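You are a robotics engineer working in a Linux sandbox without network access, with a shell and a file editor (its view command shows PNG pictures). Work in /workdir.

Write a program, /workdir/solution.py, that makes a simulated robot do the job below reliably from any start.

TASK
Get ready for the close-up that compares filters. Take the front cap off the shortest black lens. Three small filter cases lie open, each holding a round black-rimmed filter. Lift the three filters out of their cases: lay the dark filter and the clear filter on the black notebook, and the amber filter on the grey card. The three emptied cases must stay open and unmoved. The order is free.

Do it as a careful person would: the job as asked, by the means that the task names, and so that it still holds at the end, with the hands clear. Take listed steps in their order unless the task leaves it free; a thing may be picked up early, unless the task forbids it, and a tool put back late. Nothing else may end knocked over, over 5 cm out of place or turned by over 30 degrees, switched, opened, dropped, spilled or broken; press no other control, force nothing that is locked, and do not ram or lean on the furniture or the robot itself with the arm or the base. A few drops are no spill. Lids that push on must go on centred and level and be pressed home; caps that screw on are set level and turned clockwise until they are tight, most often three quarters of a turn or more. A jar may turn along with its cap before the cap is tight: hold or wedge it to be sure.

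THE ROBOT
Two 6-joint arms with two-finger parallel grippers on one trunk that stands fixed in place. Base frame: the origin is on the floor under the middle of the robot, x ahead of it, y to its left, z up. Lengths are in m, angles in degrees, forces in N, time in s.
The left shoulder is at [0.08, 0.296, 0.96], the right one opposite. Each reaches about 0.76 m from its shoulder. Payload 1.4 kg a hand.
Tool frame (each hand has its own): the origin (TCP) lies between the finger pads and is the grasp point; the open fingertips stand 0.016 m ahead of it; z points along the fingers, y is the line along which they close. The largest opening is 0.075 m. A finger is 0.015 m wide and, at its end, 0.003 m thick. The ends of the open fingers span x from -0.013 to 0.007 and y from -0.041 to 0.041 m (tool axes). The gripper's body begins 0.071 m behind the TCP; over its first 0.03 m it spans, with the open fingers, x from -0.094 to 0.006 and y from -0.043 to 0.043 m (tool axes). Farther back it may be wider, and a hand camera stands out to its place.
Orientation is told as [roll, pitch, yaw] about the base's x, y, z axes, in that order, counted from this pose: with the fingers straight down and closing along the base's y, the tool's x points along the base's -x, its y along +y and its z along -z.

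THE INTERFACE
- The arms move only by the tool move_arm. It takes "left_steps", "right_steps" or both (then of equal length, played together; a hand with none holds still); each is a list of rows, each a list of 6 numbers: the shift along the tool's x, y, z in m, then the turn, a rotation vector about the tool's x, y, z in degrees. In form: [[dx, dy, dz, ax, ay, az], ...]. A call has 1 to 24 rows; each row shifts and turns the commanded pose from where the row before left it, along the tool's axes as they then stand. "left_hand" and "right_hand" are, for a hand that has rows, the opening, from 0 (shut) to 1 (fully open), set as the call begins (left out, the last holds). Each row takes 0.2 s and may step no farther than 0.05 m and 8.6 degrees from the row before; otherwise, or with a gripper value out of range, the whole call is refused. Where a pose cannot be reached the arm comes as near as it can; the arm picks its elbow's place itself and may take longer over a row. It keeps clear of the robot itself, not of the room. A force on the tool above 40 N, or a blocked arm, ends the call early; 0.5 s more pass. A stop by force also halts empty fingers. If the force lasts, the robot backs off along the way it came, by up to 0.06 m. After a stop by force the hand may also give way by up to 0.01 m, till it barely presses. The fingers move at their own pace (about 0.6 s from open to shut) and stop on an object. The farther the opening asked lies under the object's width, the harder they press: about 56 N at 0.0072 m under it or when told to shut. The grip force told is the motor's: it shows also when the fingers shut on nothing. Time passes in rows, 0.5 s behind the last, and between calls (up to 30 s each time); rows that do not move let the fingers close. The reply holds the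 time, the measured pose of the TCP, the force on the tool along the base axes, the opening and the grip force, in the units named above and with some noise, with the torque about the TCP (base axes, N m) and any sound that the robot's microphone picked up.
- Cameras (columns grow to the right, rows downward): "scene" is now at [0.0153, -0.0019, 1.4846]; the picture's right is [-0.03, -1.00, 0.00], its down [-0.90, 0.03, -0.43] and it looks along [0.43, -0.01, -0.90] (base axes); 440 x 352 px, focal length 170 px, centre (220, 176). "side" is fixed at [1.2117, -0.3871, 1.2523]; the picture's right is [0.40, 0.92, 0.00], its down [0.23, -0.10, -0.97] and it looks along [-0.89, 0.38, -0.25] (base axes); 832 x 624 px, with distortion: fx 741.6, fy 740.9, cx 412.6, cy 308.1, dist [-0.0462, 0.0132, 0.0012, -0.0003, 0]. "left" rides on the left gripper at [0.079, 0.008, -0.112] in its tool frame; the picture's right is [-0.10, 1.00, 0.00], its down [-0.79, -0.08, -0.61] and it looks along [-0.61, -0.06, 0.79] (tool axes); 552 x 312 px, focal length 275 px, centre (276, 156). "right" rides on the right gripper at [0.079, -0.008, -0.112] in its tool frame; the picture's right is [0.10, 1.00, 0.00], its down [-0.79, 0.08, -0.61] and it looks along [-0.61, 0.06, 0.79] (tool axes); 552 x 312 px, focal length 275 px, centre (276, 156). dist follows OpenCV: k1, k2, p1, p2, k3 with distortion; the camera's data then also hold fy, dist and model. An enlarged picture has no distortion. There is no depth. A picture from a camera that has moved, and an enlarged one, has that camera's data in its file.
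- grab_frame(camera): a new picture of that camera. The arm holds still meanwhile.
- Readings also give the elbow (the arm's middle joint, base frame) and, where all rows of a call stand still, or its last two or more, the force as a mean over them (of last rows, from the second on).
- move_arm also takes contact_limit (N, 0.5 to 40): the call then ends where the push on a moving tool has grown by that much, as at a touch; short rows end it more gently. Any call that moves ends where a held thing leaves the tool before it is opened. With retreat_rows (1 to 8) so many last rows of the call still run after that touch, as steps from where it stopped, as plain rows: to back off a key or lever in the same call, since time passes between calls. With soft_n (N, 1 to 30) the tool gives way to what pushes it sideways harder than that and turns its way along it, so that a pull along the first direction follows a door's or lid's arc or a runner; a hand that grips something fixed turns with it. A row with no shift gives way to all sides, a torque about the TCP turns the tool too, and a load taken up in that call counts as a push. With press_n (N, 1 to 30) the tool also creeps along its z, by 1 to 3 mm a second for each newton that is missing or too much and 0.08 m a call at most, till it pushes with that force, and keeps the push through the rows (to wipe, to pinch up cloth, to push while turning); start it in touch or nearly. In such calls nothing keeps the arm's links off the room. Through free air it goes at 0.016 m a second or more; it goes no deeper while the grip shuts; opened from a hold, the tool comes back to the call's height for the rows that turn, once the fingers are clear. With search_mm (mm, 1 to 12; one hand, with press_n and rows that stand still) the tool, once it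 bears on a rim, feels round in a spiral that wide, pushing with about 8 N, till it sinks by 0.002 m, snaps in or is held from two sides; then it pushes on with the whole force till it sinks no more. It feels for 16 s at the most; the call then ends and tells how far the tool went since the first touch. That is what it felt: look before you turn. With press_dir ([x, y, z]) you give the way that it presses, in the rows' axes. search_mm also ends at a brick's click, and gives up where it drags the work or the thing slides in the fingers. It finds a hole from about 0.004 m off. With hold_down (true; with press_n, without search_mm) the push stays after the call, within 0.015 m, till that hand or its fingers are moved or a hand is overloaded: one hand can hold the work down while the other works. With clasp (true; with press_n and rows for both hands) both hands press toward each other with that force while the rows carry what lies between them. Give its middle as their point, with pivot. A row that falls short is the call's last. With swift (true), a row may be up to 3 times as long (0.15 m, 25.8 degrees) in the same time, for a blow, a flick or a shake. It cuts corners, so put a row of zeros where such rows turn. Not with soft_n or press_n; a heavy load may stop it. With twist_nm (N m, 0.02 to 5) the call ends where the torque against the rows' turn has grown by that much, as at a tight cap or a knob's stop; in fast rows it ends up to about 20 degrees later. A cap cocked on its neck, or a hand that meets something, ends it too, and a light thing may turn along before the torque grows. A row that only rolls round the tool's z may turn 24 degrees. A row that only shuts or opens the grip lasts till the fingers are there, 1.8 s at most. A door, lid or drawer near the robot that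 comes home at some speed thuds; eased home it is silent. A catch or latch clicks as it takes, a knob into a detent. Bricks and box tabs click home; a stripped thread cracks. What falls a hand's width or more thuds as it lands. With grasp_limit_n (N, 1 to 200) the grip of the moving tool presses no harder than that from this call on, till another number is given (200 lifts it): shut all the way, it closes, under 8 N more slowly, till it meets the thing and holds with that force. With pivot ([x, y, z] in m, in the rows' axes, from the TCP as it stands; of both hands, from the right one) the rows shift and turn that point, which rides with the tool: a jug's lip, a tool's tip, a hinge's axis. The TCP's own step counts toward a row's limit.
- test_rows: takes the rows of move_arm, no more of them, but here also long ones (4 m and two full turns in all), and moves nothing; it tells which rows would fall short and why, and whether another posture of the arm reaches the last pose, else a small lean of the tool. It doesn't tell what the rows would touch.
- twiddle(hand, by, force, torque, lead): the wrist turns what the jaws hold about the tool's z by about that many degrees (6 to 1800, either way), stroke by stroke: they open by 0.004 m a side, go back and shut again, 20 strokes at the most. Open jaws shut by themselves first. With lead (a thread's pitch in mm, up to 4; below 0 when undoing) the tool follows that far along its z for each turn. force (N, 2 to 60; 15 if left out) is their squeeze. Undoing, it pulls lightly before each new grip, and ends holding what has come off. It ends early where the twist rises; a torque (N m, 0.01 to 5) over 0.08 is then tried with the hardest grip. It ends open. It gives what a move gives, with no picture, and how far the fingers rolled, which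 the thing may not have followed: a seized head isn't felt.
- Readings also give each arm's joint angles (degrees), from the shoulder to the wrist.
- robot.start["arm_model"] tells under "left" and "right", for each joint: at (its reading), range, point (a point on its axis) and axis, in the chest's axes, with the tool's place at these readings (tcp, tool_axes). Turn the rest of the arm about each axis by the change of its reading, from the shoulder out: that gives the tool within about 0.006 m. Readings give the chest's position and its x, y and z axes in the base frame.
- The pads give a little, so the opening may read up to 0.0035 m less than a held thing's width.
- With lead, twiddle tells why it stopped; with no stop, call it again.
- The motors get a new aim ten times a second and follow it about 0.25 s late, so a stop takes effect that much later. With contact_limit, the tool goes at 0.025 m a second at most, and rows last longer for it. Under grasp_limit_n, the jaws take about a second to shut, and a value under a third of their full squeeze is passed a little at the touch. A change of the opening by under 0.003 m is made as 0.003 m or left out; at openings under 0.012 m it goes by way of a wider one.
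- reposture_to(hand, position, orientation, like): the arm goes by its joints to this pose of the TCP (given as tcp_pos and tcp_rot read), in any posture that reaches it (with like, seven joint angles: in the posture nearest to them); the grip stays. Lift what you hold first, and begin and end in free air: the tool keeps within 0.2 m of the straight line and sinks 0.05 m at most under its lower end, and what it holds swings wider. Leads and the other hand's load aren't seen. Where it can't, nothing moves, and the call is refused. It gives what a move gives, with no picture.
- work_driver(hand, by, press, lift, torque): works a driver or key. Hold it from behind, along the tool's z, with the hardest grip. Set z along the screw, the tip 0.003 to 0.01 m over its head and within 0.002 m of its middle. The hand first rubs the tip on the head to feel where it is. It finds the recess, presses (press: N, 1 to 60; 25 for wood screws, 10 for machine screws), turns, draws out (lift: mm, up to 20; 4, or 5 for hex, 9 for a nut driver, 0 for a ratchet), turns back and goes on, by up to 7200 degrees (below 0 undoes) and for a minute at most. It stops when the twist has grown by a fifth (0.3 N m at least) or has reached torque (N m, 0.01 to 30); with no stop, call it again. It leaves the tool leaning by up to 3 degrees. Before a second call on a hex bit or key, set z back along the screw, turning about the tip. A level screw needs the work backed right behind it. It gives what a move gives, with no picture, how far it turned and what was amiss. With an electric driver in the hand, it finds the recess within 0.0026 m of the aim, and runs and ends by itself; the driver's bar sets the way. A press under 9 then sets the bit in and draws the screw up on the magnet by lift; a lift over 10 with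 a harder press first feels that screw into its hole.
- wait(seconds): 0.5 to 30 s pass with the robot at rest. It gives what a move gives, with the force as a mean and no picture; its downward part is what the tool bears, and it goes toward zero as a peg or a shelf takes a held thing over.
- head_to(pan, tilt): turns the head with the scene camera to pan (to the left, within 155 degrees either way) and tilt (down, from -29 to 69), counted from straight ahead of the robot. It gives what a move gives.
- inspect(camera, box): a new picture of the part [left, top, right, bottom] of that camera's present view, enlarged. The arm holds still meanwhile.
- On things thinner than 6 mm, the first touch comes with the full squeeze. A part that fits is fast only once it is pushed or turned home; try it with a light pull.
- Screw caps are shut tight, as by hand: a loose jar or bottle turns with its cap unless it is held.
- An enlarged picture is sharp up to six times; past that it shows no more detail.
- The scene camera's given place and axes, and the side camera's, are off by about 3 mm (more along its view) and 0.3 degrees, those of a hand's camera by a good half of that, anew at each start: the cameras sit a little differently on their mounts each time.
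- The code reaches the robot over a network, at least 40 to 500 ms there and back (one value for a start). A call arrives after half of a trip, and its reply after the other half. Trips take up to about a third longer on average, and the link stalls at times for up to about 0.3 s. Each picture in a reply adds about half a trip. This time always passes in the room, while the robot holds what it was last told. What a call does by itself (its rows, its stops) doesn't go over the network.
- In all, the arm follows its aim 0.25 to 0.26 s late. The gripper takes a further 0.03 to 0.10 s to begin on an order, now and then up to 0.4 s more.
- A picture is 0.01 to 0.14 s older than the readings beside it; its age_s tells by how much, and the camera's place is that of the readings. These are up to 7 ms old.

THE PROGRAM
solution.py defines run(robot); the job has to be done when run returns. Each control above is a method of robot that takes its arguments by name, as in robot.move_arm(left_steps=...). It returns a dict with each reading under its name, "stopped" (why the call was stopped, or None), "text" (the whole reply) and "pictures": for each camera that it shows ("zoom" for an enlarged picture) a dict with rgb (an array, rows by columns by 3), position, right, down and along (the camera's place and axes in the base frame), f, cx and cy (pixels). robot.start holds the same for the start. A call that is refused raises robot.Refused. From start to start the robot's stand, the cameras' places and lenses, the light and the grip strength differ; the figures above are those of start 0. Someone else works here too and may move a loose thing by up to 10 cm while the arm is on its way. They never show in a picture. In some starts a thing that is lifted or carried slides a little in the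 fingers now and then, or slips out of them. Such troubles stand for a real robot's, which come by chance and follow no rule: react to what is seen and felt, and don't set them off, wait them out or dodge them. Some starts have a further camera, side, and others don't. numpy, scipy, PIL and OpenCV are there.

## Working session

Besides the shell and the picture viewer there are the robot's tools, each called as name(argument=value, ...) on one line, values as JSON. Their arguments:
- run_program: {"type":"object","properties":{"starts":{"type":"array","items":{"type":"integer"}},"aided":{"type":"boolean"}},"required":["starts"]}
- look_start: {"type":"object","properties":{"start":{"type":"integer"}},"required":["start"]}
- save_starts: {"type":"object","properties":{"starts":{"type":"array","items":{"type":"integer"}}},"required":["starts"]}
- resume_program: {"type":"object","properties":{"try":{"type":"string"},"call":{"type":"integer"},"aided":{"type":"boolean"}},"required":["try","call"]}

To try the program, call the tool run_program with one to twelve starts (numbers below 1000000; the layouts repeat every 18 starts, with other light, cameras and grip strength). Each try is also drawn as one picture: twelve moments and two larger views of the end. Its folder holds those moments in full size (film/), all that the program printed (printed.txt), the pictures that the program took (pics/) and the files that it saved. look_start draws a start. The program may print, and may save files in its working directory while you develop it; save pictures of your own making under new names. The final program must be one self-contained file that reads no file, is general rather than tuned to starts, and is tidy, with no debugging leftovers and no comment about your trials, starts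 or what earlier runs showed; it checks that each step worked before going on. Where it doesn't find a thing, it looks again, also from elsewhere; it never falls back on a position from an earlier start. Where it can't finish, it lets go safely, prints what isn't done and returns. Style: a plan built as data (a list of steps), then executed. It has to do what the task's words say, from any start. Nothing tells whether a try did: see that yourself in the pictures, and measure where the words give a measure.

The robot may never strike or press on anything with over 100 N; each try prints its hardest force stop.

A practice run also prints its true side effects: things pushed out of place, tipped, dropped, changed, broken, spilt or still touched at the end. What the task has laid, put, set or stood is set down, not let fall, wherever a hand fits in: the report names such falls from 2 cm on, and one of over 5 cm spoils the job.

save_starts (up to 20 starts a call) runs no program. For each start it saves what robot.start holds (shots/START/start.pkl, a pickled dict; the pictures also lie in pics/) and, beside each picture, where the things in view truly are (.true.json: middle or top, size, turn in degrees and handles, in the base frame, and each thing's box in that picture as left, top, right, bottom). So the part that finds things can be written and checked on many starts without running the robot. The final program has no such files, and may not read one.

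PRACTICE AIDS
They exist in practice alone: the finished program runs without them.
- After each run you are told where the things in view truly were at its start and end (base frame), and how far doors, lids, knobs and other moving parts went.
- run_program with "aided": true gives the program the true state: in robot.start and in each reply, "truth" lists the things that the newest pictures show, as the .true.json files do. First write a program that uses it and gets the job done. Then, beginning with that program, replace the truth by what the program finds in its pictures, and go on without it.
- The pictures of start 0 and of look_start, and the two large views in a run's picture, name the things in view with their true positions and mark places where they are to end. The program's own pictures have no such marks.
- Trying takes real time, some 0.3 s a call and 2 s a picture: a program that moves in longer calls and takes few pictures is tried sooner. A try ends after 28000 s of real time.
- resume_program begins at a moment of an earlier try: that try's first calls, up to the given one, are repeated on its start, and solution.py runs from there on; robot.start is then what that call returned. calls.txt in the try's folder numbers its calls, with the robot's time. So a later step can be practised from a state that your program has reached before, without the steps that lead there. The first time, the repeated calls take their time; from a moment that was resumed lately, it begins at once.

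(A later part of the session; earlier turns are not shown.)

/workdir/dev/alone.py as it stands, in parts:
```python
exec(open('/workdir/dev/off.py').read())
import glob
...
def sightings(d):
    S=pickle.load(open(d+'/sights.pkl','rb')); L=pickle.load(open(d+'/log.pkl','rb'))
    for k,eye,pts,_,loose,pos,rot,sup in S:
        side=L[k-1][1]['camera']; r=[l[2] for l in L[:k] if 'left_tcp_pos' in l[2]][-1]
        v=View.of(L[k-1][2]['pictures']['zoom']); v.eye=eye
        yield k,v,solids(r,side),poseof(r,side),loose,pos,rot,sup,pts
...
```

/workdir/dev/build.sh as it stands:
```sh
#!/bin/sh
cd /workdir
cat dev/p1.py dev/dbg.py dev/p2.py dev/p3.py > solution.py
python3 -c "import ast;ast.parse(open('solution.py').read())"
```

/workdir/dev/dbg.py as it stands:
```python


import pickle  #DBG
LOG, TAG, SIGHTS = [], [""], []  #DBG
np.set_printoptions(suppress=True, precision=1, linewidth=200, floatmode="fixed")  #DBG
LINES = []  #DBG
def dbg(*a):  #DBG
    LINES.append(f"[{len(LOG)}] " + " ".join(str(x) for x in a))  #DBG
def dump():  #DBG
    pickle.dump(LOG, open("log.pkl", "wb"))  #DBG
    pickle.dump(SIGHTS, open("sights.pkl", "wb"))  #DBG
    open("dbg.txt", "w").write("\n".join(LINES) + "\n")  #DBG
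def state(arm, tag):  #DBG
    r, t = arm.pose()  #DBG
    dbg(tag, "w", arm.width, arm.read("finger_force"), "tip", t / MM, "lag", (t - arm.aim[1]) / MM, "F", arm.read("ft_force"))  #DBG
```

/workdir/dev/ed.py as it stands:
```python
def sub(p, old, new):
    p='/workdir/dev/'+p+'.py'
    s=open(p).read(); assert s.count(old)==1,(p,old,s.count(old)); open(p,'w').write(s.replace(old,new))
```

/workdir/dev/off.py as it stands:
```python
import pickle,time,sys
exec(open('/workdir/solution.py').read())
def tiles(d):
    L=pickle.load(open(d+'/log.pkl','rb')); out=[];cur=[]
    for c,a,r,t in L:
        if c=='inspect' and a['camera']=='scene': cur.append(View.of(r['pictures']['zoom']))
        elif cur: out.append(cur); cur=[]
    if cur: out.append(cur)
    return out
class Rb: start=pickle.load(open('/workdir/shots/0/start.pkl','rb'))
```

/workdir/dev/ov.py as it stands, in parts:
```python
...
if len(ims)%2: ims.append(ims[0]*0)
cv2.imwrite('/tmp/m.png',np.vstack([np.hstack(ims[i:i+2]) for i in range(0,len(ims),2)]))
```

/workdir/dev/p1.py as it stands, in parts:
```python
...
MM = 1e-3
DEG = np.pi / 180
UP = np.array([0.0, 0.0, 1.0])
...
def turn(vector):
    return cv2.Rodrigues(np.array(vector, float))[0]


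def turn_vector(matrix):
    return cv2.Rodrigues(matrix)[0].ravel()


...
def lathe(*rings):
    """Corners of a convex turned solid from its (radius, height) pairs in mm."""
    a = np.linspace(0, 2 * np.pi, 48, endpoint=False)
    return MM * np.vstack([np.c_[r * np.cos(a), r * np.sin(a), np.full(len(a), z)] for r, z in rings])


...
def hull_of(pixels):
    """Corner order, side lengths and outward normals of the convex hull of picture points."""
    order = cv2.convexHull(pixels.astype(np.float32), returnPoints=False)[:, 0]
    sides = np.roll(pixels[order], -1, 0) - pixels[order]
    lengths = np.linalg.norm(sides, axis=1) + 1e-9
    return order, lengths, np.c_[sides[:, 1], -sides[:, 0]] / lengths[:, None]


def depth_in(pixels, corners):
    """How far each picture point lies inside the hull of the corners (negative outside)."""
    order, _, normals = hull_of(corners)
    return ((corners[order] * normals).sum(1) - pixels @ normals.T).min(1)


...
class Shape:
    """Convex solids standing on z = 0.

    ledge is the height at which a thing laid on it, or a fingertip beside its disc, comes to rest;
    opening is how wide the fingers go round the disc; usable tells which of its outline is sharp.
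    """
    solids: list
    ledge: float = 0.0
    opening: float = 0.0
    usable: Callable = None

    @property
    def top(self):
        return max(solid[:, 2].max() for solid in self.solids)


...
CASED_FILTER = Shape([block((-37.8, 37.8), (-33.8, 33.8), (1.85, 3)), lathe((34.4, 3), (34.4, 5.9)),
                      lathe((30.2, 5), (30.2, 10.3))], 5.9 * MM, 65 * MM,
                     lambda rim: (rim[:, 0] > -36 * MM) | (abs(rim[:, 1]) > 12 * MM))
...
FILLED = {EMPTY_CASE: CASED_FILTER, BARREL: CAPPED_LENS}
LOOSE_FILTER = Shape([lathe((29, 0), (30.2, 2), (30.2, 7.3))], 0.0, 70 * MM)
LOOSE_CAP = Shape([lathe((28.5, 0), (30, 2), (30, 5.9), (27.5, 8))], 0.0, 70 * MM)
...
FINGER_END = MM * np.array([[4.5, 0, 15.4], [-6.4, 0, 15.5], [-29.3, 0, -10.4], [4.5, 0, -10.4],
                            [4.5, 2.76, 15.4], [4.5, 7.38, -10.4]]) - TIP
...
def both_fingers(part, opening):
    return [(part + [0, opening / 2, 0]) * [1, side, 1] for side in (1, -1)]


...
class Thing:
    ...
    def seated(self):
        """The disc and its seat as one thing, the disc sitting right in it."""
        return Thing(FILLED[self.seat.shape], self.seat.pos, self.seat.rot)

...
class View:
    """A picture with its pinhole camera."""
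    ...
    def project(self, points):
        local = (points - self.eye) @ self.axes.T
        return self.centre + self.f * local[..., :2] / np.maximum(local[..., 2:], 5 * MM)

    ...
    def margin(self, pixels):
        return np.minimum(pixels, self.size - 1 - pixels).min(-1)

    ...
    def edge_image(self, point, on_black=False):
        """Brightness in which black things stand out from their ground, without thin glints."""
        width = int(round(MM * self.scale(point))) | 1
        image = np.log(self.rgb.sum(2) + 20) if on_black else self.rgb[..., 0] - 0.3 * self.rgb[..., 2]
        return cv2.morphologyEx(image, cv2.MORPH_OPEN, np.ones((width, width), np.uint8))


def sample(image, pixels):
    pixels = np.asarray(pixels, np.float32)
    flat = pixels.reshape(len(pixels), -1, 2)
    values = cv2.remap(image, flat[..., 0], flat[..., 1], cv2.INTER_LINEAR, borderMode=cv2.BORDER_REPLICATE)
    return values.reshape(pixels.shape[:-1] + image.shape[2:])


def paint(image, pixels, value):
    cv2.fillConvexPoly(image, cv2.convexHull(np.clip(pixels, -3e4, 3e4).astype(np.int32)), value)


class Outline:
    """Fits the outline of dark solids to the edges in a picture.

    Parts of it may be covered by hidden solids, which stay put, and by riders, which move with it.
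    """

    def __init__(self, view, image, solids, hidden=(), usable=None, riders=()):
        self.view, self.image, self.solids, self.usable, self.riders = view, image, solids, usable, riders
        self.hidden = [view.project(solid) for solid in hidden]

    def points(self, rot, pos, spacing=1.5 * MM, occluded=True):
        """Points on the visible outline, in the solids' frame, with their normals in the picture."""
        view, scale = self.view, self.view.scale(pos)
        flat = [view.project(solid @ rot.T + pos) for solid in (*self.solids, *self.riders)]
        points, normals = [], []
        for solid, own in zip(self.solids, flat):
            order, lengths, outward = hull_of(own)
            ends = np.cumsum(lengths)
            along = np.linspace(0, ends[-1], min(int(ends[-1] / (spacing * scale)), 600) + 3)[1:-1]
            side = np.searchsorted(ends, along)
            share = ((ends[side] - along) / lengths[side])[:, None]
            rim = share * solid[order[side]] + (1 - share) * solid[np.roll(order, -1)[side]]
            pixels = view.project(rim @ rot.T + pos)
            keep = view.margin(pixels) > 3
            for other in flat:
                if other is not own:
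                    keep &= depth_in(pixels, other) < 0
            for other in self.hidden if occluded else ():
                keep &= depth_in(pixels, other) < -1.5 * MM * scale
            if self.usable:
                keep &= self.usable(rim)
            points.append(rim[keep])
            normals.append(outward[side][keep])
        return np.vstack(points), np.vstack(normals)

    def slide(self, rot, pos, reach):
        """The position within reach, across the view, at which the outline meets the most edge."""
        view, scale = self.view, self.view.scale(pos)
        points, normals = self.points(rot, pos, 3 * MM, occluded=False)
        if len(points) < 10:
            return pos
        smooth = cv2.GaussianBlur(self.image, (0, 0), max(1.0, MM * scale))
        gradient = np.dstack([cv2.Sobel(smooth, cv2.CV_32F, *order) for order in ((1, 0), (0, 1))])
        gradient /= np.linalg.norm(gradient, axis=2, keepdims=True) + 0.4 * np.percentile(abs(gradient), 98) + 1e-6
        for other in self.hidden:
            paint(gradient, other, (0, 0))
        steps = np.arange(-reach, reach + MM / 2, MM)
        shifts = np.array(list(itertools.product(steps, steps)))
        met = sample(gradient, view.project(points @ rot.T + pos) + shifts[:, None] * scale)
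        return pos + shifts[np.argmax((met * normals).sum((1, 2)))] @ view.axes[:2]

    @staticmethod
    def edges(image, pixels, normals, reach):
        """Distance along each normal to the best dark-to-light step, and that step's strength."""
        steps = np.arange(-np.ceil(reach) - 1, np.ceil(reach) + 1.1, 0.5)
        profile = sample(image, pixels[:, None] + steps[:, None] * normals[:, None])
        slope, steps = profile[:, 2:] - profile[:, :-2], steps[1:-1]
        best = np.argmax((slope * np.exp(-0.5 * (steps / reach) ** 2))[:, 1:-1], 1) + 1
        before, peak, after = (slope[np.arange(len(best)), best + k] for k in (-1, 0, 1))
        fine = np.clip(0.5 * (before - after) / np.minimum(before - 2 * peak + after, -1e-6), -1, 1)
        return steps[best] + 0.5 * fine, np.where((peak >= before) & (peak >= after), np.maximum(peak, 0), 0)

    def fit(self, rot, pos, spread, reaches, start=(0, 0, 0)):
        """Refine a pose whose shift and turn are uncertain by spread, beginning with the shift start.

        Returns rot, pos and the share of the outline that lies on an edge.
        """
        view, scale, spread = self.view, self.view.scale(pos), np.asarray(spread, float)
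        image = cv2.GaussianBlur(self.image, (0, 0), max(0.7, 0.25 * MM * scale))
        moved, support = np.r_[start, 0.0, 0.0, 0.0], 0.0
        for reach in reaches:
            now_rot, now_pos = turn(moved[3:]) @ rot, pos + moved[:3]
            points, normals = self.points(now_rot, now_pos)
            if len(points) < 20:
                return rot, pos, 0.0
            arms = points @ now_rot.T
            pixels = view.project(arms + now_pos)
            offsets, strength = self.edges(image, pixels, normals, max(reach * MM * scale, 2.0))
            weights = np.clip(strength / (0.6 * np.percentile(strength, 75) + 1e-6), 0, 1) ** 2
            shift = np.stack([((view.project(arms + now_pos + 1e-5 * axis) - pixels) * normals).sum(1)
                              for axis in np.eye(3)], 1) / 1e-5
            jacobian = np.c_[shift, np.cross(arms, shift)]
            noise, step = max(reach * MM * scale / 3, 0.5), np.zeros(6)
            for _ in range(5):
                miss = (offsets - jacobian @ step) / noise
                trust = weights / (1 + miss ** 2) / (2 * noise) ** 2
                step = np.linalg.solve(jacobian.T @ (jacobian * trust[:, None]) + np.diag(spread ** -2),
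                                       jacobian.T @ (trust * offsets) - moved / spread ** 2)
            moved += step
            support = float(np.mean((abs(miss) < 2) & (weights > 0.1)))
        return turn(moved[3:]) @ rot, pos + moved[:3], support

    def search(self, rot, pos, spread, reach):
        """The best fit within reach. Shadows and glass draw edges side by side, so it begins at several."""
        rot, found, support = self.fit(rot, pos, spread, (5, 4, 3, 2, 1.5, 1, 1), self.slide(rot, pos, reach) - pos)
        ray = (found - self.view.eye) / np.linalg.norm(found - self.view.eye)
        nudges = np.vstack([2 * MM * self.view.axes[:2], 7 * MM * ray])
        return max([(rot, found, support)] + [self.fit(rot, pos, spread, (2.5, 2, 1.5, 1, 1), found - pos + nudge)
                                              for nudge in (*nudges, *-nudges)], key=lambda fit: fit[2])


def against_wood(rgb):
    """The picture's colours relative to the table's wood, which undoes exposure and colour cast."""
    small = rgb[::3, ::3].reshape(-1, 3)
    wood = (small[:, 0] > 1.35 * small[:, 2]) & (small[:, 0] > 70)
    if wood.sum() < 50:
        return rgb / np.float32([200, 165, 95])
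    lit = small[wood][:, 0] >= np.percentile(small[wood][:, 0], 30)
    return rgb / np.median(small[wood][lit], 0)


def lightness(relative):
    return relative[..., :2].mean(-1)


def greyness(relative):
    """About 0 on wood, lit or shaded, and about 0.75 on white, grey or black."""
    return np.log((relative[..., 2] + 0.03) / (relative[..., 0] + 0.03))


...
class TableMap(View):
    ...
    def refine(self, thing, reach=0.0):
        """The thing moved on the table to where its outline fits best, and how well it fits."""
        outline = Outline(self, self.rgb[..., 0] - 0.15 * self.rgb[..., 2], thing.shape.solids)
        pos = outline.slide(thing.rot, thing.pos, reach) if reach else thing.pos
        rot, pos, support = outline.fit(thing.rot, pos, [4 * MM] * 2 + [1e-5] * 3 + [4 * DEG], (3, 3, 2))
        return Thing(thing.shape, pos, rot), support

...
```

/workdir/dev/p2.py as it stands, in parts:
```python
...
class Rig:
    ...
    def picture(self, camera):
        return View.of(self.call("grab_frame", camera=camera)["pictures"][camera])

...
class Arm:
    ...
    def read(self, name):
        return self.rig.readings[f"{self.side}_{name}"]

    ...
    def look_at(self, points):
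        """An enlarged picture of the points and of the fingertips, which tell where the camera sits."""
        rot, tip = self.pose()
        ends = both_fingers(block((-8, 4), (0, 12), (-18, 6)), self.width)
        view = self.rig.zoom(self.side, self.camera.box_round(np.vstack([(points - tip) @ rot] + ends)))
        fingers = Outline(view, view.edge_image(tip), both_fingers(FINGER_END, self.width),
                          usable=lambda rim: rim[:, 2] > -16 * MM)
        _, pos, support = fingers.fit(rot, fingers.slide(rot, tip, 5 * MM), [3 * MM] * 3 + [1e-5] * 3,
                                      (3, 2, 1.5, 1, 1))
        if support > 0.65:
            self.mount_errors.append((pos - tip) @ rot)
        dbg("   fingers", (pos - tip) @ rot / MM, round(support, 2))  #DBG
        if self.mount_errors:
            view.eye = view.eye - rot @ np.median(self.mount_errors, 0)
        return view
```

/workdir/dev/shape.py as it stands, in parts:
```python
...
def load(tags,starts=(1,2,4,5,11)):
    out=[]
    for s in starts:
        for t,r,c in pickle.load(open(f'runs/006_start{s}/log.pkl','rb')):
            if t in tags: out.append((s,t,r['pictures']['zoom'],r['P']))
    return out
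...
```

```bash
cd /workdir/dev; cp p1.py p1_028.py; cp p2.py p2_028.py; cp p3.py p3_028.py; python - <<'E'
s=open('p1.py').read()
a=s.index('class Outline:'); b=s.index('def against_wood')
new='''class Outline:
    """Fits a dark shape to the edges in a picture, in which hidden solids cover parts of it.

    Its silhouette is darker than what lies beyond; the edges of its bore may go either way.
    """

    def __init__(self, view, image, shape, hidden=()):
        self.view, self.image, self.shape = view, image, shape
        self.hidden = [view.project(solid) for solid in hidden]

    def points(self, rot, pos, spacing=1.5 * MM, occluded=True):
        """Points on visible edges in the shape's frame, their normals in the picture, and which are the bore's."""
        view, shape, scale = self.view, self.shape, self.view.scale(pos)
        parts = shape.solids + shape.bore
        flat = [view.project(part @ rot.T + pos) for part in parts]
        found, count = [], len(shape.solids)
        for index, (part, own) in enumerate(zip(parts, flat)):
            order, lengths, outward = hull_of(own)
            ends = np.cumsum(lengths)
            along = np.linspace(0, ends[-1], min(int(ends[-1] / (spacing * scale)), 600) + 3)[1:-1]
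            side = np.searchsorted(ends, along)
            share = ((ends[side] - along) / lengths[side])[:, None]
            rim = share * part[order[side]] + (1 - share) * part[np.roll(order, -1)[side]]
            pixels, in_bore = view.project(rim @ rot.T + pos), index >= count
            keep = view.margin(pixels) > 3
            for other in flat[count:] if in_bore else flat[:count]:
                if other is not own:
                    keep &= (depth_in(pixels, other) > 0) == in_bore
            for other in self.hidden if occluded else ():
                keep &= depth_in(pixels, other) < -1.5 * MM * scale
            if shape.usable:
                keep &= shape.usable(rim)
            found.append((rim[keep], outward[side][keep], np.full(keep.sum(), in_bore)))
        return [np.concatenate(column) for column in zip(*found)]

    def slide(self, rot, pos, reach):
        """The position within reach, across the view, at which the shape meets the most edge."""
        view, scale = self.view, self.view.scale(pos)
        points, normals, either = self.points(rot, pos, 3 * MM, occluded=False)
        if len(points) < 10:
            return pos
        smooth = cv2.GaussianBlur(self.image, (0, 0), max(1.0, MM * scale))
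        gradient = np.dstack([cv2.Sobel(smooth, cv2.CV_32F, *order) for order in ((1, 0), (0, 1))])
        gradient /= np.linalg.norm(gradient, axis=2, keepdims=True) + 0.4 * np.percentile(abs(gradient), 98) + 1e-6
        for other in self.hidden:
            paint(gradient, other, (0, 0))
        steps = np.arange(-reach, reach + MM / 2, MM)
        shifts = np.array(list(itertools.product(steps, steps)))
        met = (sample(gradient, view.project(points @ rot.T + pos) + shifts[:, None] * scale) * normals).sum(2)
        return pos + shifts[np.argmax(np.where(either, abs(met), met).sum(1))] @ view.axes[:2]

    @staticmethod
    def edges(image, pixels, normals, either, reach):
        """Distance along each normal to the best step in brightness, and that step's strength."""
        steps = np.arange(-np.ceil(reach) - 1, np.ceil(reach) + 1.1, 0.5)
        profile = sample(image, pixels[:, None] + steps[:, None] * normals[:, None])
        slope, steps = profile[:, 2:] - profile[:, :-2], steps[1:-1]
        slope[either] = abs(slope[either])
        best = np.argmax((slope * np.exp(-0.5 * (steps / reach) ** 2))[:, 1:-1], 1) + 1
        before, peak, after = (slope[np.arange(len(best)), best + k] for k in (-1, 0, 1))
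        fine = np.clip(0.5 * (before - after) / np.minimum(before - 2 * peak + after, -1e-6), -1, 1)
        return steps[best] + 0.5 * fine, np.where((peak >= before) & (peak >= after), np.maximum(peak, 0), 0)

    def fit(self, rot, pos, spread, reaches, start=np.zeros(6)):
        """Refine a pose whose shift and turn are uncertain by spread, beginning with those of start.

        Returns rot, pos and the share of the shape's edges that lie on edges of the picture.
        """
        view, scale, spread = self.view, self.view.scale(pos), np.asarray(spread, float)
        image = cv2.GaussianBlur(self.image, (0, 0), max(0.7, 0.25 * MM * scale))
        moved, support = np.array(start), 0.0
        for reach in reaches:
            now_rot, now_pos = turn(moved[3:]) @ rot, pos + moved[:3]
            points, normals, either = self.points(now_rot, now_pos)
            if len(points) < 20:
                return rot, pos, 0.0
            arms = points @ now_rot.T
            pixels = view.project(arms + now_pos)
            offsets, strength = self.edges(image, pixels, normals, either, max(reach * MM * scale, 2.0))
            weights = np.clip(strength / (0.6 * np.percentile(strength, 75) + 1e-6), 0, 1) ** 2
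            shift = np.stack([((view.project(arms + now_pos + 1e-5 * axis) - pixels) * normals).sum(1)
                              for axis in np.eye(3)], 1) / 1e-5
            jacobian = np.c_[shift, np.cross(arms, shift)]
            noise, step = max(reach * MM * scale / 3, 0.5), np.zeros(6)
            for _ in range(5):
                miss = (offsets - jacobian @ step) / noise
                trust = weights / (1 + miss ** 2) / (2 * noise) ** 2
                step = np.linalg.solve(jacobian.T @ (jacobian * trust[:, None]) + np.diag(spread ** -2),
                                       jacobian.T @ (trust * offsets) - moved / spread ** 2)
            moved += step
            support = float(np.mean((abs(miss) < 2) & (weights > 0.1)))
        return turn(moved[3:]) @ rot, pos + moved[:3], support

    def search(self, rot, pos, spread, reach):
        """The best fit within reach. Shadows and glass draw edges side by side, so it begins at several poses."""
        def best(starts, reaches):
            return [self.fit(rot, pos, spread, reaches, start) for start in starts]

        tilts = [np.zeros(3)]
        if spread[3] > 5 * DEG:
            tilts += [turn(UP * way * DEG)[0] * spread[3] * (1 + way % 60 / 30) for way in range(0, 360, 30)]
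        starts = [np.r_[self.slide(turn(tilt) @ rot, pos, reach) - pos, tilt] for tilt in tilts]
        first = found_rot, found, _ = max(best(starts, (5, 4, 3, 2, 1.5, 1, 1)), key=lambda fit: fit[2])
        ray = (found - self.view.eye) / np.linalg.norm(found - self.view.eye)
        nudges = np.vstack([2 * MM * self.view.axes[:2], 7 * MM * ray])
        starts = [np.r_[found - pos + nudge, turn_vector(found_rot @ rot.T)] for nudge in (*nudges, *-nudges)]
        return max([first] + best(starts, (2.5, 2, 1.5, 1, 1)), key=lambda fit: fit[2])


'''
open('p1.py','w').write(s[:a]+new+s[b:])
from ed import sub
sub('p1','''    usable: Callable = None

''','''    usable: Callable = None
    bore: list = field(default_factory=list)

''')
sub('p1','''LOOSE_FILTER = Shape([lathe((29, 0), (30.2, 2), (30.2, 7.3))], 0.0, 70 * MM)''','''LOOSE_FILTER = Shape([lathe((29, 0), (30.2, 2), (30.2, 7.3))], 0.0, 70 * MM,
                     bore=[lathe((26.6, 4.5)), lathe((26.6, 0.5))])''')
sub('p1',"self.rgb[..., 0] - 0.15 * self.rgb[..., 2], thing.shape.solids)","self.rgb[..., 0] - 0.15 * self.rgb[..., 2], Shape(thing.shape.solids))")
sub('p2','''both_fingers(FINGER_END, self.width),
                          usable=lambda rim: rim[:, 2] > -16 * MM)''','''
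                          Shape(both_fingers(FINGER_END, self.width), usable=lambda rim: rim[:, 2] > -16 * MM))''')
E
sed -i 's/view.edge_image(tip), $/view.edge_image(tip),/' p2.py; ./build.sh; cd ..; cat > dev/seat.py <<'E'
# disc-alone fit against the well-supported case fits
import sys; A=sys.argv[1:]; sys.argv=['x']
exec(open('/workdir/dev/alone.py').read())
import re
def kind(v,pos,rot):
    c=np.median(sample(against_wood(v.rgb),v.project((lathe((10,7),(20,7)))@rot.T+pos)),0); return 'dark' if lightness(c)<.3 else 'amber' if greyness(c)<.35 else 'clear'
D=[]
for d in ['028_start0','028_start2','028_start4','028_start5','026_start0','026_start2','026_start4','026_start5','025_start1','025_start3','025_start6']:
    S=list(sightings('/workdir/runs/'+d)); ks=[s[0] for s in S]
    for k,v,hid,(R,tip),loose,pos,rot,sup,pts in S:
        if loose or sup<0.9 or pts[:,2].max()-pos[2]>0.03 or ks.count(k)>1: continue
        D.append((d,k,kind(v,pos,rot),v.rgb.astype(np.uint8),v.eye,v.axes,v.f,v.centre,hid,R,tip,pos,rot))
pickle.dump(D,open('/tmp/seated.pkl','wb')); print(len(D))
E
python dev/seat.py; cat > /tmp/s2.py <<'E'
exec(open('/workdir/dev/off.py').read())
D=pickle.load(open('/tmp/seated.pkl','rb'))
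def test(shape,tag,ts=10,lift=3,step=2):
    rng=np.random.default_rng(0); E={}; t0=time.time()
    for d,k,kd,rgb,eye,axes,f,c,hid,R,tip,pos,rot in D[::step]:
        v=View(np.float32(rgb),eye,axes,f,c); seat=pos+rot[:,2]*lift*MM
        o=Outline(v,v.edge_image(seat,True),shape,hid)
        g=seat+np.r_[rng.uniform(-8,8,2),rng.uniform(-6,6)]*MM; gr=turn(np.r_[rng.uniform(-1,1,2),0]*ts*DEG)@rot
        r2,p2,s2=o.search(gr,g,[10*MM]*3+[ts*DEG]*2+[1e-5],15*MM)
        left=R[:,1]-rot[:,2]*(R[:,1]@rot[:,2]); left/=np.linalg.norm(left); F=np.c_[np.cross(left,rot[:,2]),left,rot[:,2]]
        E.setdefault(kd,[]).append(np.r_[(p2+r2[:,2]*5*MM-seat-rot[:,2]*5*MM)@F/MM,(np.cross(rot[:,2],r2[:,2])@F)[:2]/DEG,s2*10])
    for kd,e in E.items():
        e=np.array(e); m=np.median(e,0); print(tag,kd,len(e),'med',m,'p68',np.percentile(abs(e-m),68,0),'max',abs(e-m).max(0))
    print(time.time()-t0)
if len(sys.argv)==1: test(LOOSE_FILTER,'bore')
E
python /tmp/s2.py
```

```text
131
bore amber 31 med [-1.6  0.1  1.3 -0.4  0.6  7.0] p68 [2.0 0.6 2.2 1.0 1.1 0.3] max [3.8 1.3 4.3 2.1 2.5 1.0]
bore clear 10 med [-4.1  0.1  4.5  1.0  1.0  6.7] p68 [1.9 0.2 1.4 0.8 1.2 0.3] max [4.0 2.1 4.6 2.8 2.0 0.6]
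bore dark 25 med [-2.7 -0.2  4.3  0.4 -1.9  6.2] p68 [2.7 0.7 2.5 1.3 2.5 0.5] max [ 4.6  3.1  5.9 11.0  6.5  1.9]
26.923036813735962
```

```bash
cd /workdir; cat > /tmp/s3.py <<'E'
import sys; sys.argv=['a','b']
exec(open('/tmp/s2.py').read())
tiny=[lathe((1,0),(1,1))]
test(Shape(tiny,usable=lambda rim:np.hypot(rim[:,0],rim[:,1])>.01,bore=LOOSE_FILTER.bore),'boreonly',ts=4)
test(Shape(CASED_FILTER.solids,usable=CASED_FILTER.usable,bore=[b+UP*.003 for b in LOOSE_FILTER.bore]),'case+bore log',ts=3,lift=0)
test(Shape(CASED_FILTER.solids,usable=CASED_FILTER.usable),'case log',ts=3,lift=0)
E
python /tmp/s3.py
```

```text
boreonly amber 31 med [-2.3  0.0  2.0 -0.5  0.4  9.2] p68 [1.0 0.4 0.8 0.9 0.5 0.4] max [ 9.2  4.5 10.8  5.4  5.0  3.0]
boreonly clear 10 med [-3.4 -0.2  4.6  0.6  0.1  9.0] p68 [4.5 0.4 3.2 1.7 0.9 0.6] max [7.5 2.2 8.5 4.9 5.5 2.5]
boreonly dark 25 med [-6.3  0.1 10.4 -0.1 -2.8  7.5] p68 [5.0 1.2 5.6 1.9 2.8 0.7] max [16.0  2.8  8.6  5.5  8.3  3.2]
5.2582762241363525
case+bore log amber 31 med [-0.1  0.0 -0.0 -0.0 -0.1  8.5] p68 [0.9 0.3 0.6 0.4 0.4 0.5] max [6.0 2.0 3.4 2.0 1.5 1.7]
case+bore log clear 10 med [ 0.2 -0.1 -0.4  0.1 -0.4  8.8] p68 [0.2 0.1 0.2 0.1 0.1 0.5] max [3.0 1.3 2.3 0.7 0.9 1.5]
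case+bore log dark 25 med [ 0.3  0.0 -0.5 -0.0 -0.1  7.3] p68 [0.4 0.1 0.4 0.1 0.4 0.5] max [7.1 1.1 4.0 1.1 0.7 1.5]
8.718074083328247
case log amber 31 med [ 6.0  0.0 -3.4  0.0  0.2  9.3] p68 [3.1 0.7 1.8 0.5 0.3 0.3] max [6.0 1.2 3.4 1.7 0.7 0.7]
case log clear 10 med [ 0.2 -0.0 -0.3  0.0  0.0  9.5] p68 [0.9 0.2 0.7 0.2 0.3 0.3] max [4.5 1.3 2.8 1.6 1.3 0.9]
case log dark 25 med [ 4.2 -0.2 -2.8  0.0  0.0  9.4] p68 [3.4 0.3 2.5 0.3 0.2 0.3] max [5.0 1.1 3.6 1.5 1.4 0.9]
6.296928882598877
```

```bash
cd /workdir; cat > dev/loose.py <<'E'
# gather loose-disc sightings (disc not over its seat) into /tmp/loose.pkl
import sys; A=sys.argv[1:]; sys.argv=['x']
exec(open('/workdir/dev/alone.py').read())
D=[]
for a in A:
    d,ks=a.split(':'); ks=[int(k) for k in ks.split(',')]
    for k,v,hid,(R,tip),loose,pos,rot,sup,pts in sightings('/workdir/runs/'+d):
        if loose and k in ks: D.append((d,k,'',v.rgb.astype(np.uint8),v.eye,v.axes,v.f,v.centre,hid,R,tip,pos,rot))
pickle.dump(D,open('/workdir/dev/loose.pkl','wb')); print(len(D))
E
python dev/loose.py 028_start0:219,222,224,228,242,245,247,251,257,260,262 028_start4:157,160,239,242,244,246,251,307,310,381,384,386,390 028_start5:429,432,434,439,443,446,493,496,498,518,521,584,587,650,716,780,783
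cat > dev/lt.py <<'E'
exec(open('/workdir/dev/off.py').read())
D=pickle.load(open('/workdir/dev/loose.pkl','rb'))
def test(shape,show=(),ts=10,verbose=True):
    rng=np.random.default_rng(0); ims=[]; out=[]
    for d,k,kd,rgb,eye,axes,f,c,hid,R,tip,pos,rot in D:
        v=View(np.float32(rgb),eye,axes,f,c)
        o=Outline(v,v.edge_image(pos,True),shape,hid)
        r2,p2,s2=o.search(turn([0,3*DEG,0]),pos,[10*MM]*3+[ts*DEG]*2+[1e-5],25*MM)
        out.append((d,k,p2,r2,s2))
        if verbose: print(d[4:],k,pos/MM,p2/MM,turn_vector(r2)[:2]/DEG,round(s2,2))
        if k in show:
            im=np.ascontiguousarray((255*(v.rgb/255)**.55).astype(np.uint8)[...,::-1])
            for p in v.project(o.points(r2,p2,2.5*MM)[0]@r2.T+p2): cv2.circle(im,tuple(int(round(x)) for x in p),1,(0,0,255),-1)
            cv2.putText(im,f'{k} {s2:.2f}',(3,14),0,.5,(255,0,0),1); ims.append(im)
    if len(ims)%2: ims.append(ims[0]*0)
    if ims: cv2.imwrite('/tmp/m.png',np.vstack([np.hstack(ims[i:i+2]) for i in range(0,len(ims),2)]))
    return out
if len(sys.argv)>1: test(replace(LOOSE_FILTER,bore=[lathe((27.1,5)),lathe((27.1,.5))]),[int(a) for a in sys.argv[1:]])
E
python dev/lt.py 222 245 160 384 432 496
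```

```text
41
start0 219 [499.0 285.6 908.7] [498.8 285.7 908.9] [-2.3 -2.2] 0.77
start0 222 [496.5 286.0 906.5] [496.2 286.1 907.0] [-1.9 -2.3] 0.73
start0 224 [495.5 287.1 906.7] [495.4 287.2 906.9] [-2.2 -2.2] 0.7
start0 228 [495.1 287.3 907.1] [494.9 287.4 907.5] [-2.4 -2.2] 0.65
start0 242 [482.4 214.3 907.8] [486.0 217.3 903.4] [ 7.1 -2.2] 0.82
start0 245 [482.3 216.7 907.9] [485.5 219.0 903.8] [ 7.8 -2.6] 0.82
start0 247 [482.7 216.8 907.8] [485.7 219.0 904.3] [ 8.0 -2.7] 0.78
start0 251 [482.5 217.9 907.4] [485.0 219.8 904.6] [ 7.9 -2.7] 0.79
start0 257 [489.0 220.3 903.0] [489.2 220.5 902.7] [ 6.3 -3.6] 0.8
start0 260 [489.0 223.1 903.3] [488.6 222.7 903.8] [ 6.1 -3.7] 0.73
start0 262 [486.0 220.3 908.2] [488.9 222.6 905.0] [ 6.1 -3.6] 0.76
start4 157 [516.8 153.6 901.9] [512.0 140.0 908.1] [-9.7  1.0] 0.81
start4 160 [525.9 148.3 905.2] [511.6 146.9 913.2] [-10.0   1.0] 0.78
start4 239 [514.1 136.4 902.2] [512.1 138.2 908.1] [-10.1   0.8] 0.82
start4 242 [513.3 141.6 900.6] [510.5 144.3 907.9] [-9.9  1.8] 0.83
start4 244 [515.0 141.5 904.5] [511.0 145.7 908.8] [-10.1   2.0] 0.81
start4 246 [513.4 142.8 901.6] [511.4 145.5 908.6] [-10.0   1.7] 0.83
start4 251 [513.2 142.2 901.2] [511.0 145.3 908.6] [-10.1   2.2] 0.84
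start4 307 [513.0 135.8 901.8] [511.3 137.8 908.3] [-10.1   0.8] 0.83
start4 310 [512.5 140.6 900.2] [509.6 143.1 907.6] [-9.8  1.5] 0.83
start4 381 [512.7 139.1 913.9] [513.7 137.7 912.9] [-10.5   1.6] 0.81
start4 384 [511.5 141.7 910.7] [511.9 141.1 910.1] [-10.4   1.5] 0.84
start4 386 [512.1 144.3 911.6] [512.0 144.4 911.6] [-10.2   2.5] 0.81
start4 390 [512.0 143.4 911.6] [511.6 144.0 911.9] [-10.1   2.8] 0.77
start5 429 [520.6 148.5 892.4] [512.5 152.3 899.3] [-0.7  3.8] 0.63
start5 432 [524.6 150.7 898.7] [522.2 146.5 876.4] [-0.5 26.9] 0.51
start5 434 [524.1 151.8 898.5] [524.1 151.8 898.6] [-0.5  5.1] 0.51
start5 439 [524.1 151.6 897.7] [523.7 151.7 898.2] [-0.3  5.6] 0.5
start5 443 [522.7 149.8 894.4] [513.4 153.8 904.5] [-0.3  3.7] 0.58
start5 446 [524.5 151.6 898.2] [524.1 151.7 898.7] [-0.2  5.4] 0.5
start5 493 [523.8 145.9 887.7] [519.0 146.3 876.9] [ 2.9 19.5] 0.6
start5 496 [531.5 152.0 880.9] [532.4 156.7 885.5] [  0.3 -10.1] 0.43
start5 498 [527.0 149.8 882.1] [519.7 150.7 888.8] [-1.9 16.6] 0.46
start5 518 [523.2 147.5 891.0] [513.8 151.9 899.5] [-0.8  4.1] 0.6
start5 521 [525.5 150.4 897.5] [521.0 148.5 884.8] [-1.2 19.9] 0.53
start5 584 [521.1 144.2 889.3] [511.0 148.9 898.7] [-1.0  3.6] 0.63
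start5 587 [522.2 147.7 897.7] [521.6 147.9 898.4] [-0.6  5.3] 0.47
start5 650 [517.9 144.1 892.9] [510.1 148.0 899.4] [-0.9  3.9] 0.64
start5 716 [518.5 142.1 890.4] [515.5 142.0 890.9] [ 1.3 12.2] 0.63
start5 780 [519.9 141.1 887.6] [508.6 146.4 898.6] [-1.0  3.7] 0.63
start5 783 [520.1 145.9 897.9] [519.9 146.0 898.0] [-0.7  4.9] 0.48
```

View /tmp/m.png

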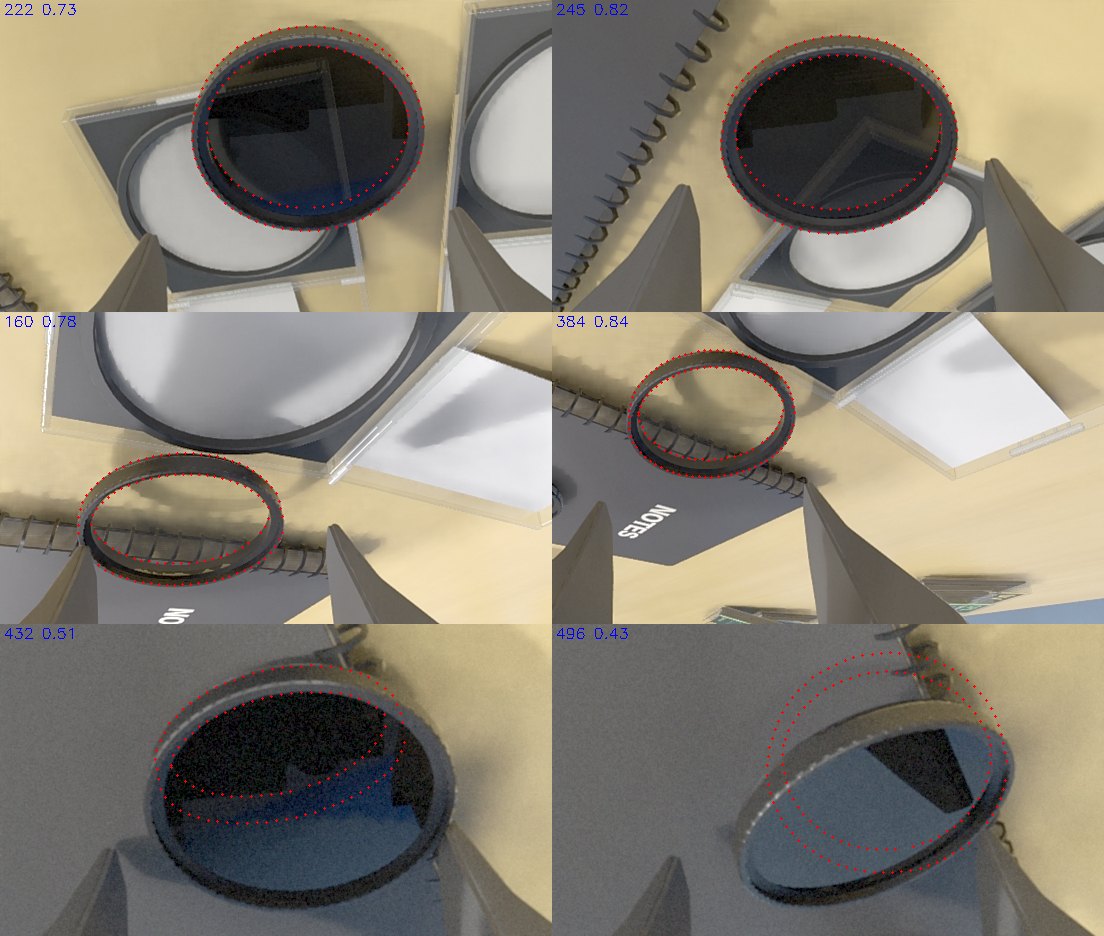

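```bash
cd /workdir; cat > /tmp/z.py <<'E'
exec(open('/workdir/dev/off.py').read())
D={(d[1]):d for d in pickle.load(open('/workdir/dev/loose.pkl','rb'))}
ims=[]
for k,box in ((434,(100,0,480,300)),(244,(40,30,300,235))):
    im=D[k][3][box[1]:box[3],box[0]:box[2]]; im=(255*(im/255)**.5).astype(np.uint8)[...,::-1]
    ims.append(cv2.resize(im,(760,600),interpolation=cv2.INTER_CUBIC))
cv2.imwrite('/tmp/m.png',np.hstack(ims))
E
python /tmp/z.py; python - <<'E'
import json
for t in json.load(open('/workdir/start0/pics/000_scene.true.json')) if 0 else []: pass
import glob
f=glob.glob('/workdir/shots/0/pics/*scene*.true.json')[0]
d=json.load(open(f)); d=d if isinstance(d,list) else d.get('things',d)
for t in d:
    if 'filter' in str(t.get('name','')): print(t)
E
```

```text
{'name': '58mm neutral density filter', 'centre': [0.511, 0.36, 0.907], 'size': [0.06, 0.06, 0.007], 'yaw': 115.0, 'tilt': 0, 'foot_top_z': [0.903, 0.91]}
{'name': '58mm UV filter', 'centre': [0.51, 0.26, 0.907], 'size': [0.06, 0.06, 0.007], 'yaw': 55.0, 'tilt': 0, 'foot_top_z': [0.903, 0.91]}
{'name': '58mm warming filter', 'centre': [0.51, -0.22, 0.907], 'size': [0.06, 0.06, 0.007], 'yaw': 115.0, 'tilt': 0, 'foot_top_z': [0.903, 0.91], 'box': [259, 122, 273, 134]}
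{'name': '58mm UV filter case', 'centre': [0.51, 0.26, 0.904], 'size': [0.071, 0.078, 0.007], 'yaw': 90.0, 'tilt': 0, 'foot_top_z': [0.9, 0.907], 'box': [147, 124, 164, 139]}
{'name': '58mm warming filter case', 'centre': [0.51, -0.22, 0.904], 'size': [0.071, 0.078, 0.007], 'yaw': 90.0, 'tilt': 0, 'foot_top_z': [0.9, 0.907], 'box': [256, 121, 274, 136]}
{'name': '58mm neutral density filter case', 'centre': [0.51, 0.36, 0.904], 'size': [0.071, 0.078, 0.007], 'yaw': 90.0, 'tilt': 0, 'foot_top_z': [0.9, 0.907]}
{'name': '58mm UV filter case lid', 'centre': [0.589, 0.26, 0.905], 'handles': [[0.628, 0.26, 0.911]], 'moves': 'turns', 'axis': [0.0, 1.0, 0.0], 'pivot': [0.549, 0.26, 0.907], 'now': 175.0, 'shut_open': [0.0, 175.0], 'box': [149, 110, 165, 125]}
{'name': '58mm warming filter case lid', 'centre': [0.589, -0.22, 0.905], 'handles': [[0.628, -0.22, 0.911]], 'moves': 'turns', 'axis': [0.0, 1.0, 0.0], 'pivot': [0.549, -0.22, 0.907], 'now': 175.0, 'shut_open': [0.0, 175.0], 'box': [254, 107, 272, 122]}
{'name': '58mm neutral density filter case lid', 'centre': [0.589, 0.36, 0.905], 'handles': [[0.628, 0.36, 0.911]], 'moves': 'turns', 'axis': [0.0, 1.0, 0.0], 'pivot': [0.549, 0.36, 0.907], 'now': 175.0, 'shut_open': [0.0, 175.0]}
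```

View /tmp/m.png

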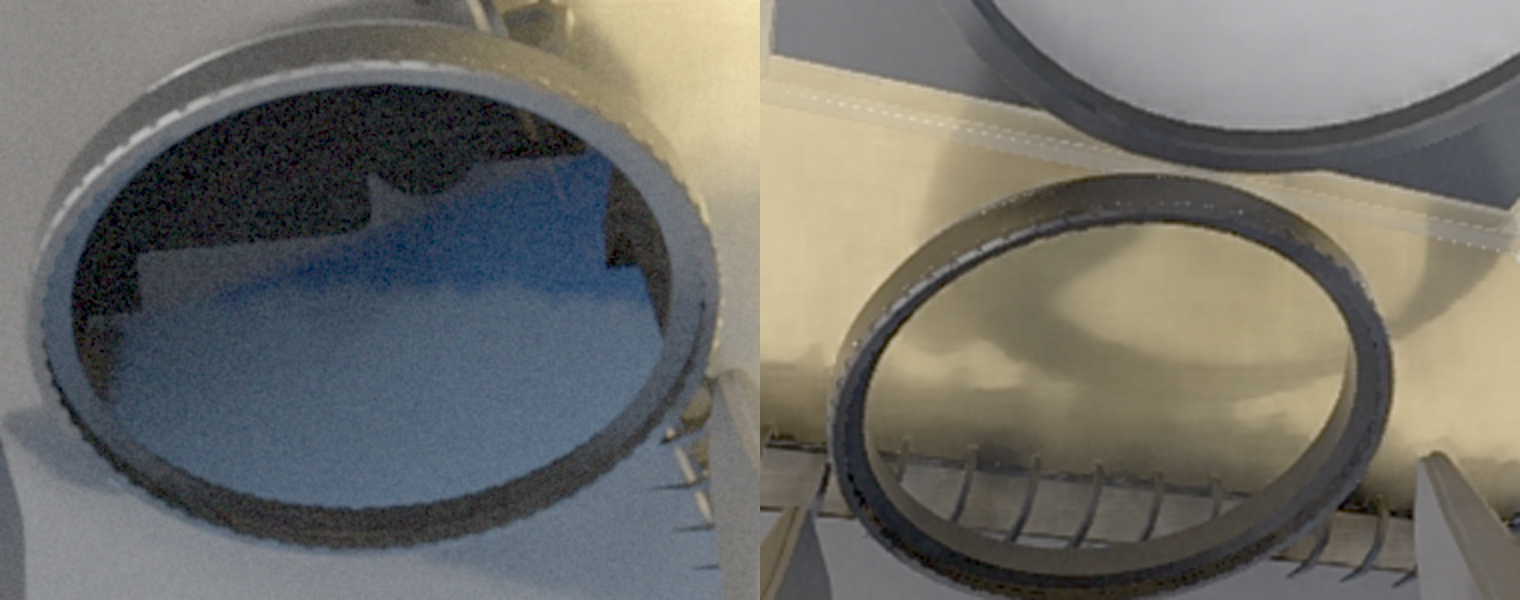

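```bash
cd /workdir/dev; python - <<'E'
from ed import sub
sub('p1',"for other in flat[count:] if in_bore else flat[:count]:","for other in flat[count:index] if in_bore else flat[:count]:")
E
./build.sh; cat > /tmp/s4.py <<'E'
import sys; sys.argv=['a']
exec(open('/workdir/dev/lt.py').read())
for bore in ([(26.7,4.5)],[(26.7,4.5),(26.7,.5)],[(27.1,5),(27.1,.5)]):
    out=test(replace(LOOSE_FILTER,bore=[lathe(b) for b in bore]),verbose=False)
    print(bore)
    for g in ('start0','start4','start5'):
        print('  ',' '.join(f'{p[2]*1e3-900:.0f}/{turn_vector(r)[1]/DEG:.0f}/{s*100:.0f}' for d,k,p,r,s in out if g in d))
E
python /tmp/s4.py
```

```text
[(26.7, 4.5)]
   9/-2/83 7/-2/75 7/-2/80 7/-2/84 3/-2/91 4/-3/89 4/-3/88 5/-3/87 3/-4/92 4/-4/86 5/-4/86
   8/1/69 14/1/76 9/1/67 9/3/79 10/2/76 10/3/76 9/2/78 9/1/64 9/3/75 15/3/75 10/1/73 12/3/84 12/3/82
   -0/4/64 8/4/67 8/5/68 6/4/69 6/4/64 8/5/69 -13/5/61 4/16/42 -2/5/56 1/4/68 8/4/68 -10/6/62 8/4/69 0/4/67 -11/6/67 -1/4/68 -1/5/59
[(26.7, 4.5), (26.7, 0.5)]
   9/-2/76 7/-2/69 7/-2/71 7/-2/68 3/-2/82 4/-3/83 5/-3/83 5/-3/79 3/-4/83 4/-4/76 5/-4/73
   8/1/66 14/1/71 9/0/67 9/2/75 10/2/71 10/2/72 9/2/78 9/1/63 9/2/73 15/3/75 10/1/71 12/2/80 12/3/77
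   -21/21/59 9/4/56 1/7/51 1/8/51 -11/21/60 8/5/59 -32/21/59 -1/10/40 -25/26/50 -24/18/59 -12/13/53 -23/17/55 -0/6/50 -13/13/58 -26/22/60 -27/20/59 1/7/49
[(27.1, 5), (27.1, 0.5)]
   9/-2/70 4/2/47 6/-2/64 7/-1/62 3/-2/83 3/-3/78 4/-3/73 6/-6/60 2/-4/76 3/-3/72 5/-4/71
   9/1/81 13/1/77 9/2/77 8/2/80 9/2/81 9/2/81 8/2/81 9/1/78 8/2/83 13/2/79 10/2/79 11/2/84 12/3/81
   -25/21/60 7/4/61 6/4/61 5/5/62 -5/14/59 6/5/61 -28/15/58 -2/9/40 -25/26/50 -22/21/58 7/4/62 -17/15/58 2/8/46 0/4/65 -25/21/62 -29/21/63 6/4/61
```

```bash
cd /workdir/dev; cat > /tmp/s5.py <<'E'
import sys; sys.argv=['a']
exec(open('/workdir/dev/lt.py').read())
shape=replace(LOOSE_FILTER,bore=[lathe((26.7,4.5))])
def scores(o,rot,pos):
    v=o.view; out=[]
    pts,n,e=o.points(rot,pos); px=v.project(pts@rot.T+pos)
    for blur in (.3,.5):
        sm=cv2.GaussianBlur(o.image,(0,0),blur*MM*v.scale(pos)); g=np.dstack([cv2.Sobel(sm,cv2.CV_32F,*q) for q in ((1,0),(0,1))])
        G=sample(g,px); mag=np.linalg.norm(G,axis=1); c=(G*n).sum(1)/(mag+1e-9)
        s0=np.percentile(np.linalg.norm(g,axis=2),70)
        out+=[np.mean(c**8*mag/(mag+s0)), np.mean(c**8*mag/(mag+s0)*np.where(e|(c>0),1,0))]
    return np.array(out)*100
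for d,k,kd,rgb,eye,axes,f,c,hid,R,tip,pos,rot in D:
    if k not in (429,434,493,496,584,716,783,157,242): continue
    v=View(np.float32(rgb),eye,axes,f,c); o=Outline(v,v.edge_image(pos,True),shape,hid)
    r0=turn([0,3*DEG,0]); fits=[]
    ray=(pos-v.eye)/np.linalg.norm(pos-v.eye)
    for tilt in [np.zeros(3)]+[turn(UP*w*DEG)[0]*10*DEG*(1+w%60/30) for w in range(0,360,30)]:
        for dz in (0,-12):
            p=pos+ray*dz*MM
            r,p,s=o.fit(r0,pos,[10*MM]*3+[10*DEG]*2+[1e-5],(5,4,3,2,1.5,1,1),np.r_[o.slide(turn(tilt)@r0,p,25*MM)-pos,tilt])
            fits.append((s,p,r,scores(o,r,p)))
    print(k)
    seen=[]
    for s,p,r,sc in sorted(fits,key=lambda f:-f[3][2]):
        if all(np.linalg.norm(p-q)>3*MM for q in seen) and len(seen)<3: seen.append(p); print('   ',round(s,2),p/MM,turn_vector(r)[:2]/DEG,sc)
E
python /tmp/s5.py
```

```text
242
    0.88 [486.2 217.5 903.3] [ 7.5 -2.5] [89.3 89.2 87.3 87.3]
    0.61 [487.0 219.7 898.5] [6.0 3.1] [70.5 66.3 70.4 66.5]
    0.57 [491.0 220.9 900.6] [6.6 3.0] [68.3 66.7 67.5 66.9]
157
    0.66 [511.8 140.6 908.6] [-9.6  0.9] [72.9 71.4 76.6 75.0]
    0.49 [513.1 138.3 903.3] [-3.7  1.2] [63.6 53.8 65.4 53.1]
    0.42 [513.9 137.4 900.1] [1.3 1.3] [59.3 52.7 61.4 53.9]
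242
    0.73 [510.0 145.1 909.1] [-10.5   2.2] [84.3 82.8 81.8 80.4]
    0.62 [510.7 143.1 905.2] [-7.3  3.7] [70.9 62.0 72.3 61.4]
    0.47 [512.8 141.4 901.4] [-3.3  1.0] [61.1 53.5 62.0 52.9]
429
    0.62 [512.3 152.6 899.8] [-1.1  4.0] [64.9 62.7 69.1 66.9]
    0.55 [514.6 150.7 896.6] [0.0 2.1] [55.6 54.6 59.3 58.3]
    0.54 [520.6 148.5 892.5] [0.8 7.2] [51.9 51.3 55.9 55.6]
434
    0.64 [513.1 156.1 908.2] [-0.6  5.0] [75.6 72.7 75.9 73.5]
    0.57 [515.9 154.6 904.6] [-0.3  2.7] [60.0 59.7 64.1 63.6]
    0.57 [522.7 152.5 900.2] [-0.0  6.3] [60.7 59.1 62.4 61.4]
493
    0.66 [511.2 152.1 900.7] [-0.4  4.2] [64.0 62.1 68.0 66.4]
    0.54 [515.4 149.0 894.9] [0.0 1.5] [54.1 52.8 58.3 57.1]
    0.52 [518.3 146.9 890.7] [-0.8 -0.2] [53.9 51.5 57.0 55.5]
496
    0.43 [531.9 145.9 900.8] [-9.9 17.2] [51.5 48.6 56.0 53.1]
    0.37 [533.1 145.5 897.5] [-15.5  12.1] [49.4 44.3 54.2 49.4]
    0.4 [526.4 155.6 901.9] [-8.8 16.3] [51.1 44.1 53.9 46.1]
584
    0.64 [510.5 149.0 899.4] [-0.9  3.8] [65.1 63.3 68.8 66.6]
    0.49 [515.7 145.4 892.3] [-0.8  0.4] [55.2 51.8 58.2 55.7]
    0.59 [519.5 144.6 891.1] [0.4 6.7] [54.6 54.1 55.6 55.5]
716
    0.63 [509.2 146.6 898.8] [-1.0  3.4] [64.7 61.7 68.5 65.2]
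    0.58 [514.7 142.2 891.1] [-0.8  0.2] [55.4 51.6 58.8 55.3]
    0.55 [512.9 143.7 893.8] [-0.3  1.1] [55.3 52.3 58.4 56.2]
783
    0.7 [508.8 150.3 908.1] [-0.2  5.0] [78.2 73.7 78.1 73.9]
    0.57 [518.5 146.6 899.8] [-0.2  6.2] [62.6 60.5 63.8 62.4]
    0.53 [514.6 146.3 900.7] [1.0 0.1] [59.5 58.5 63.8 62.8]
```

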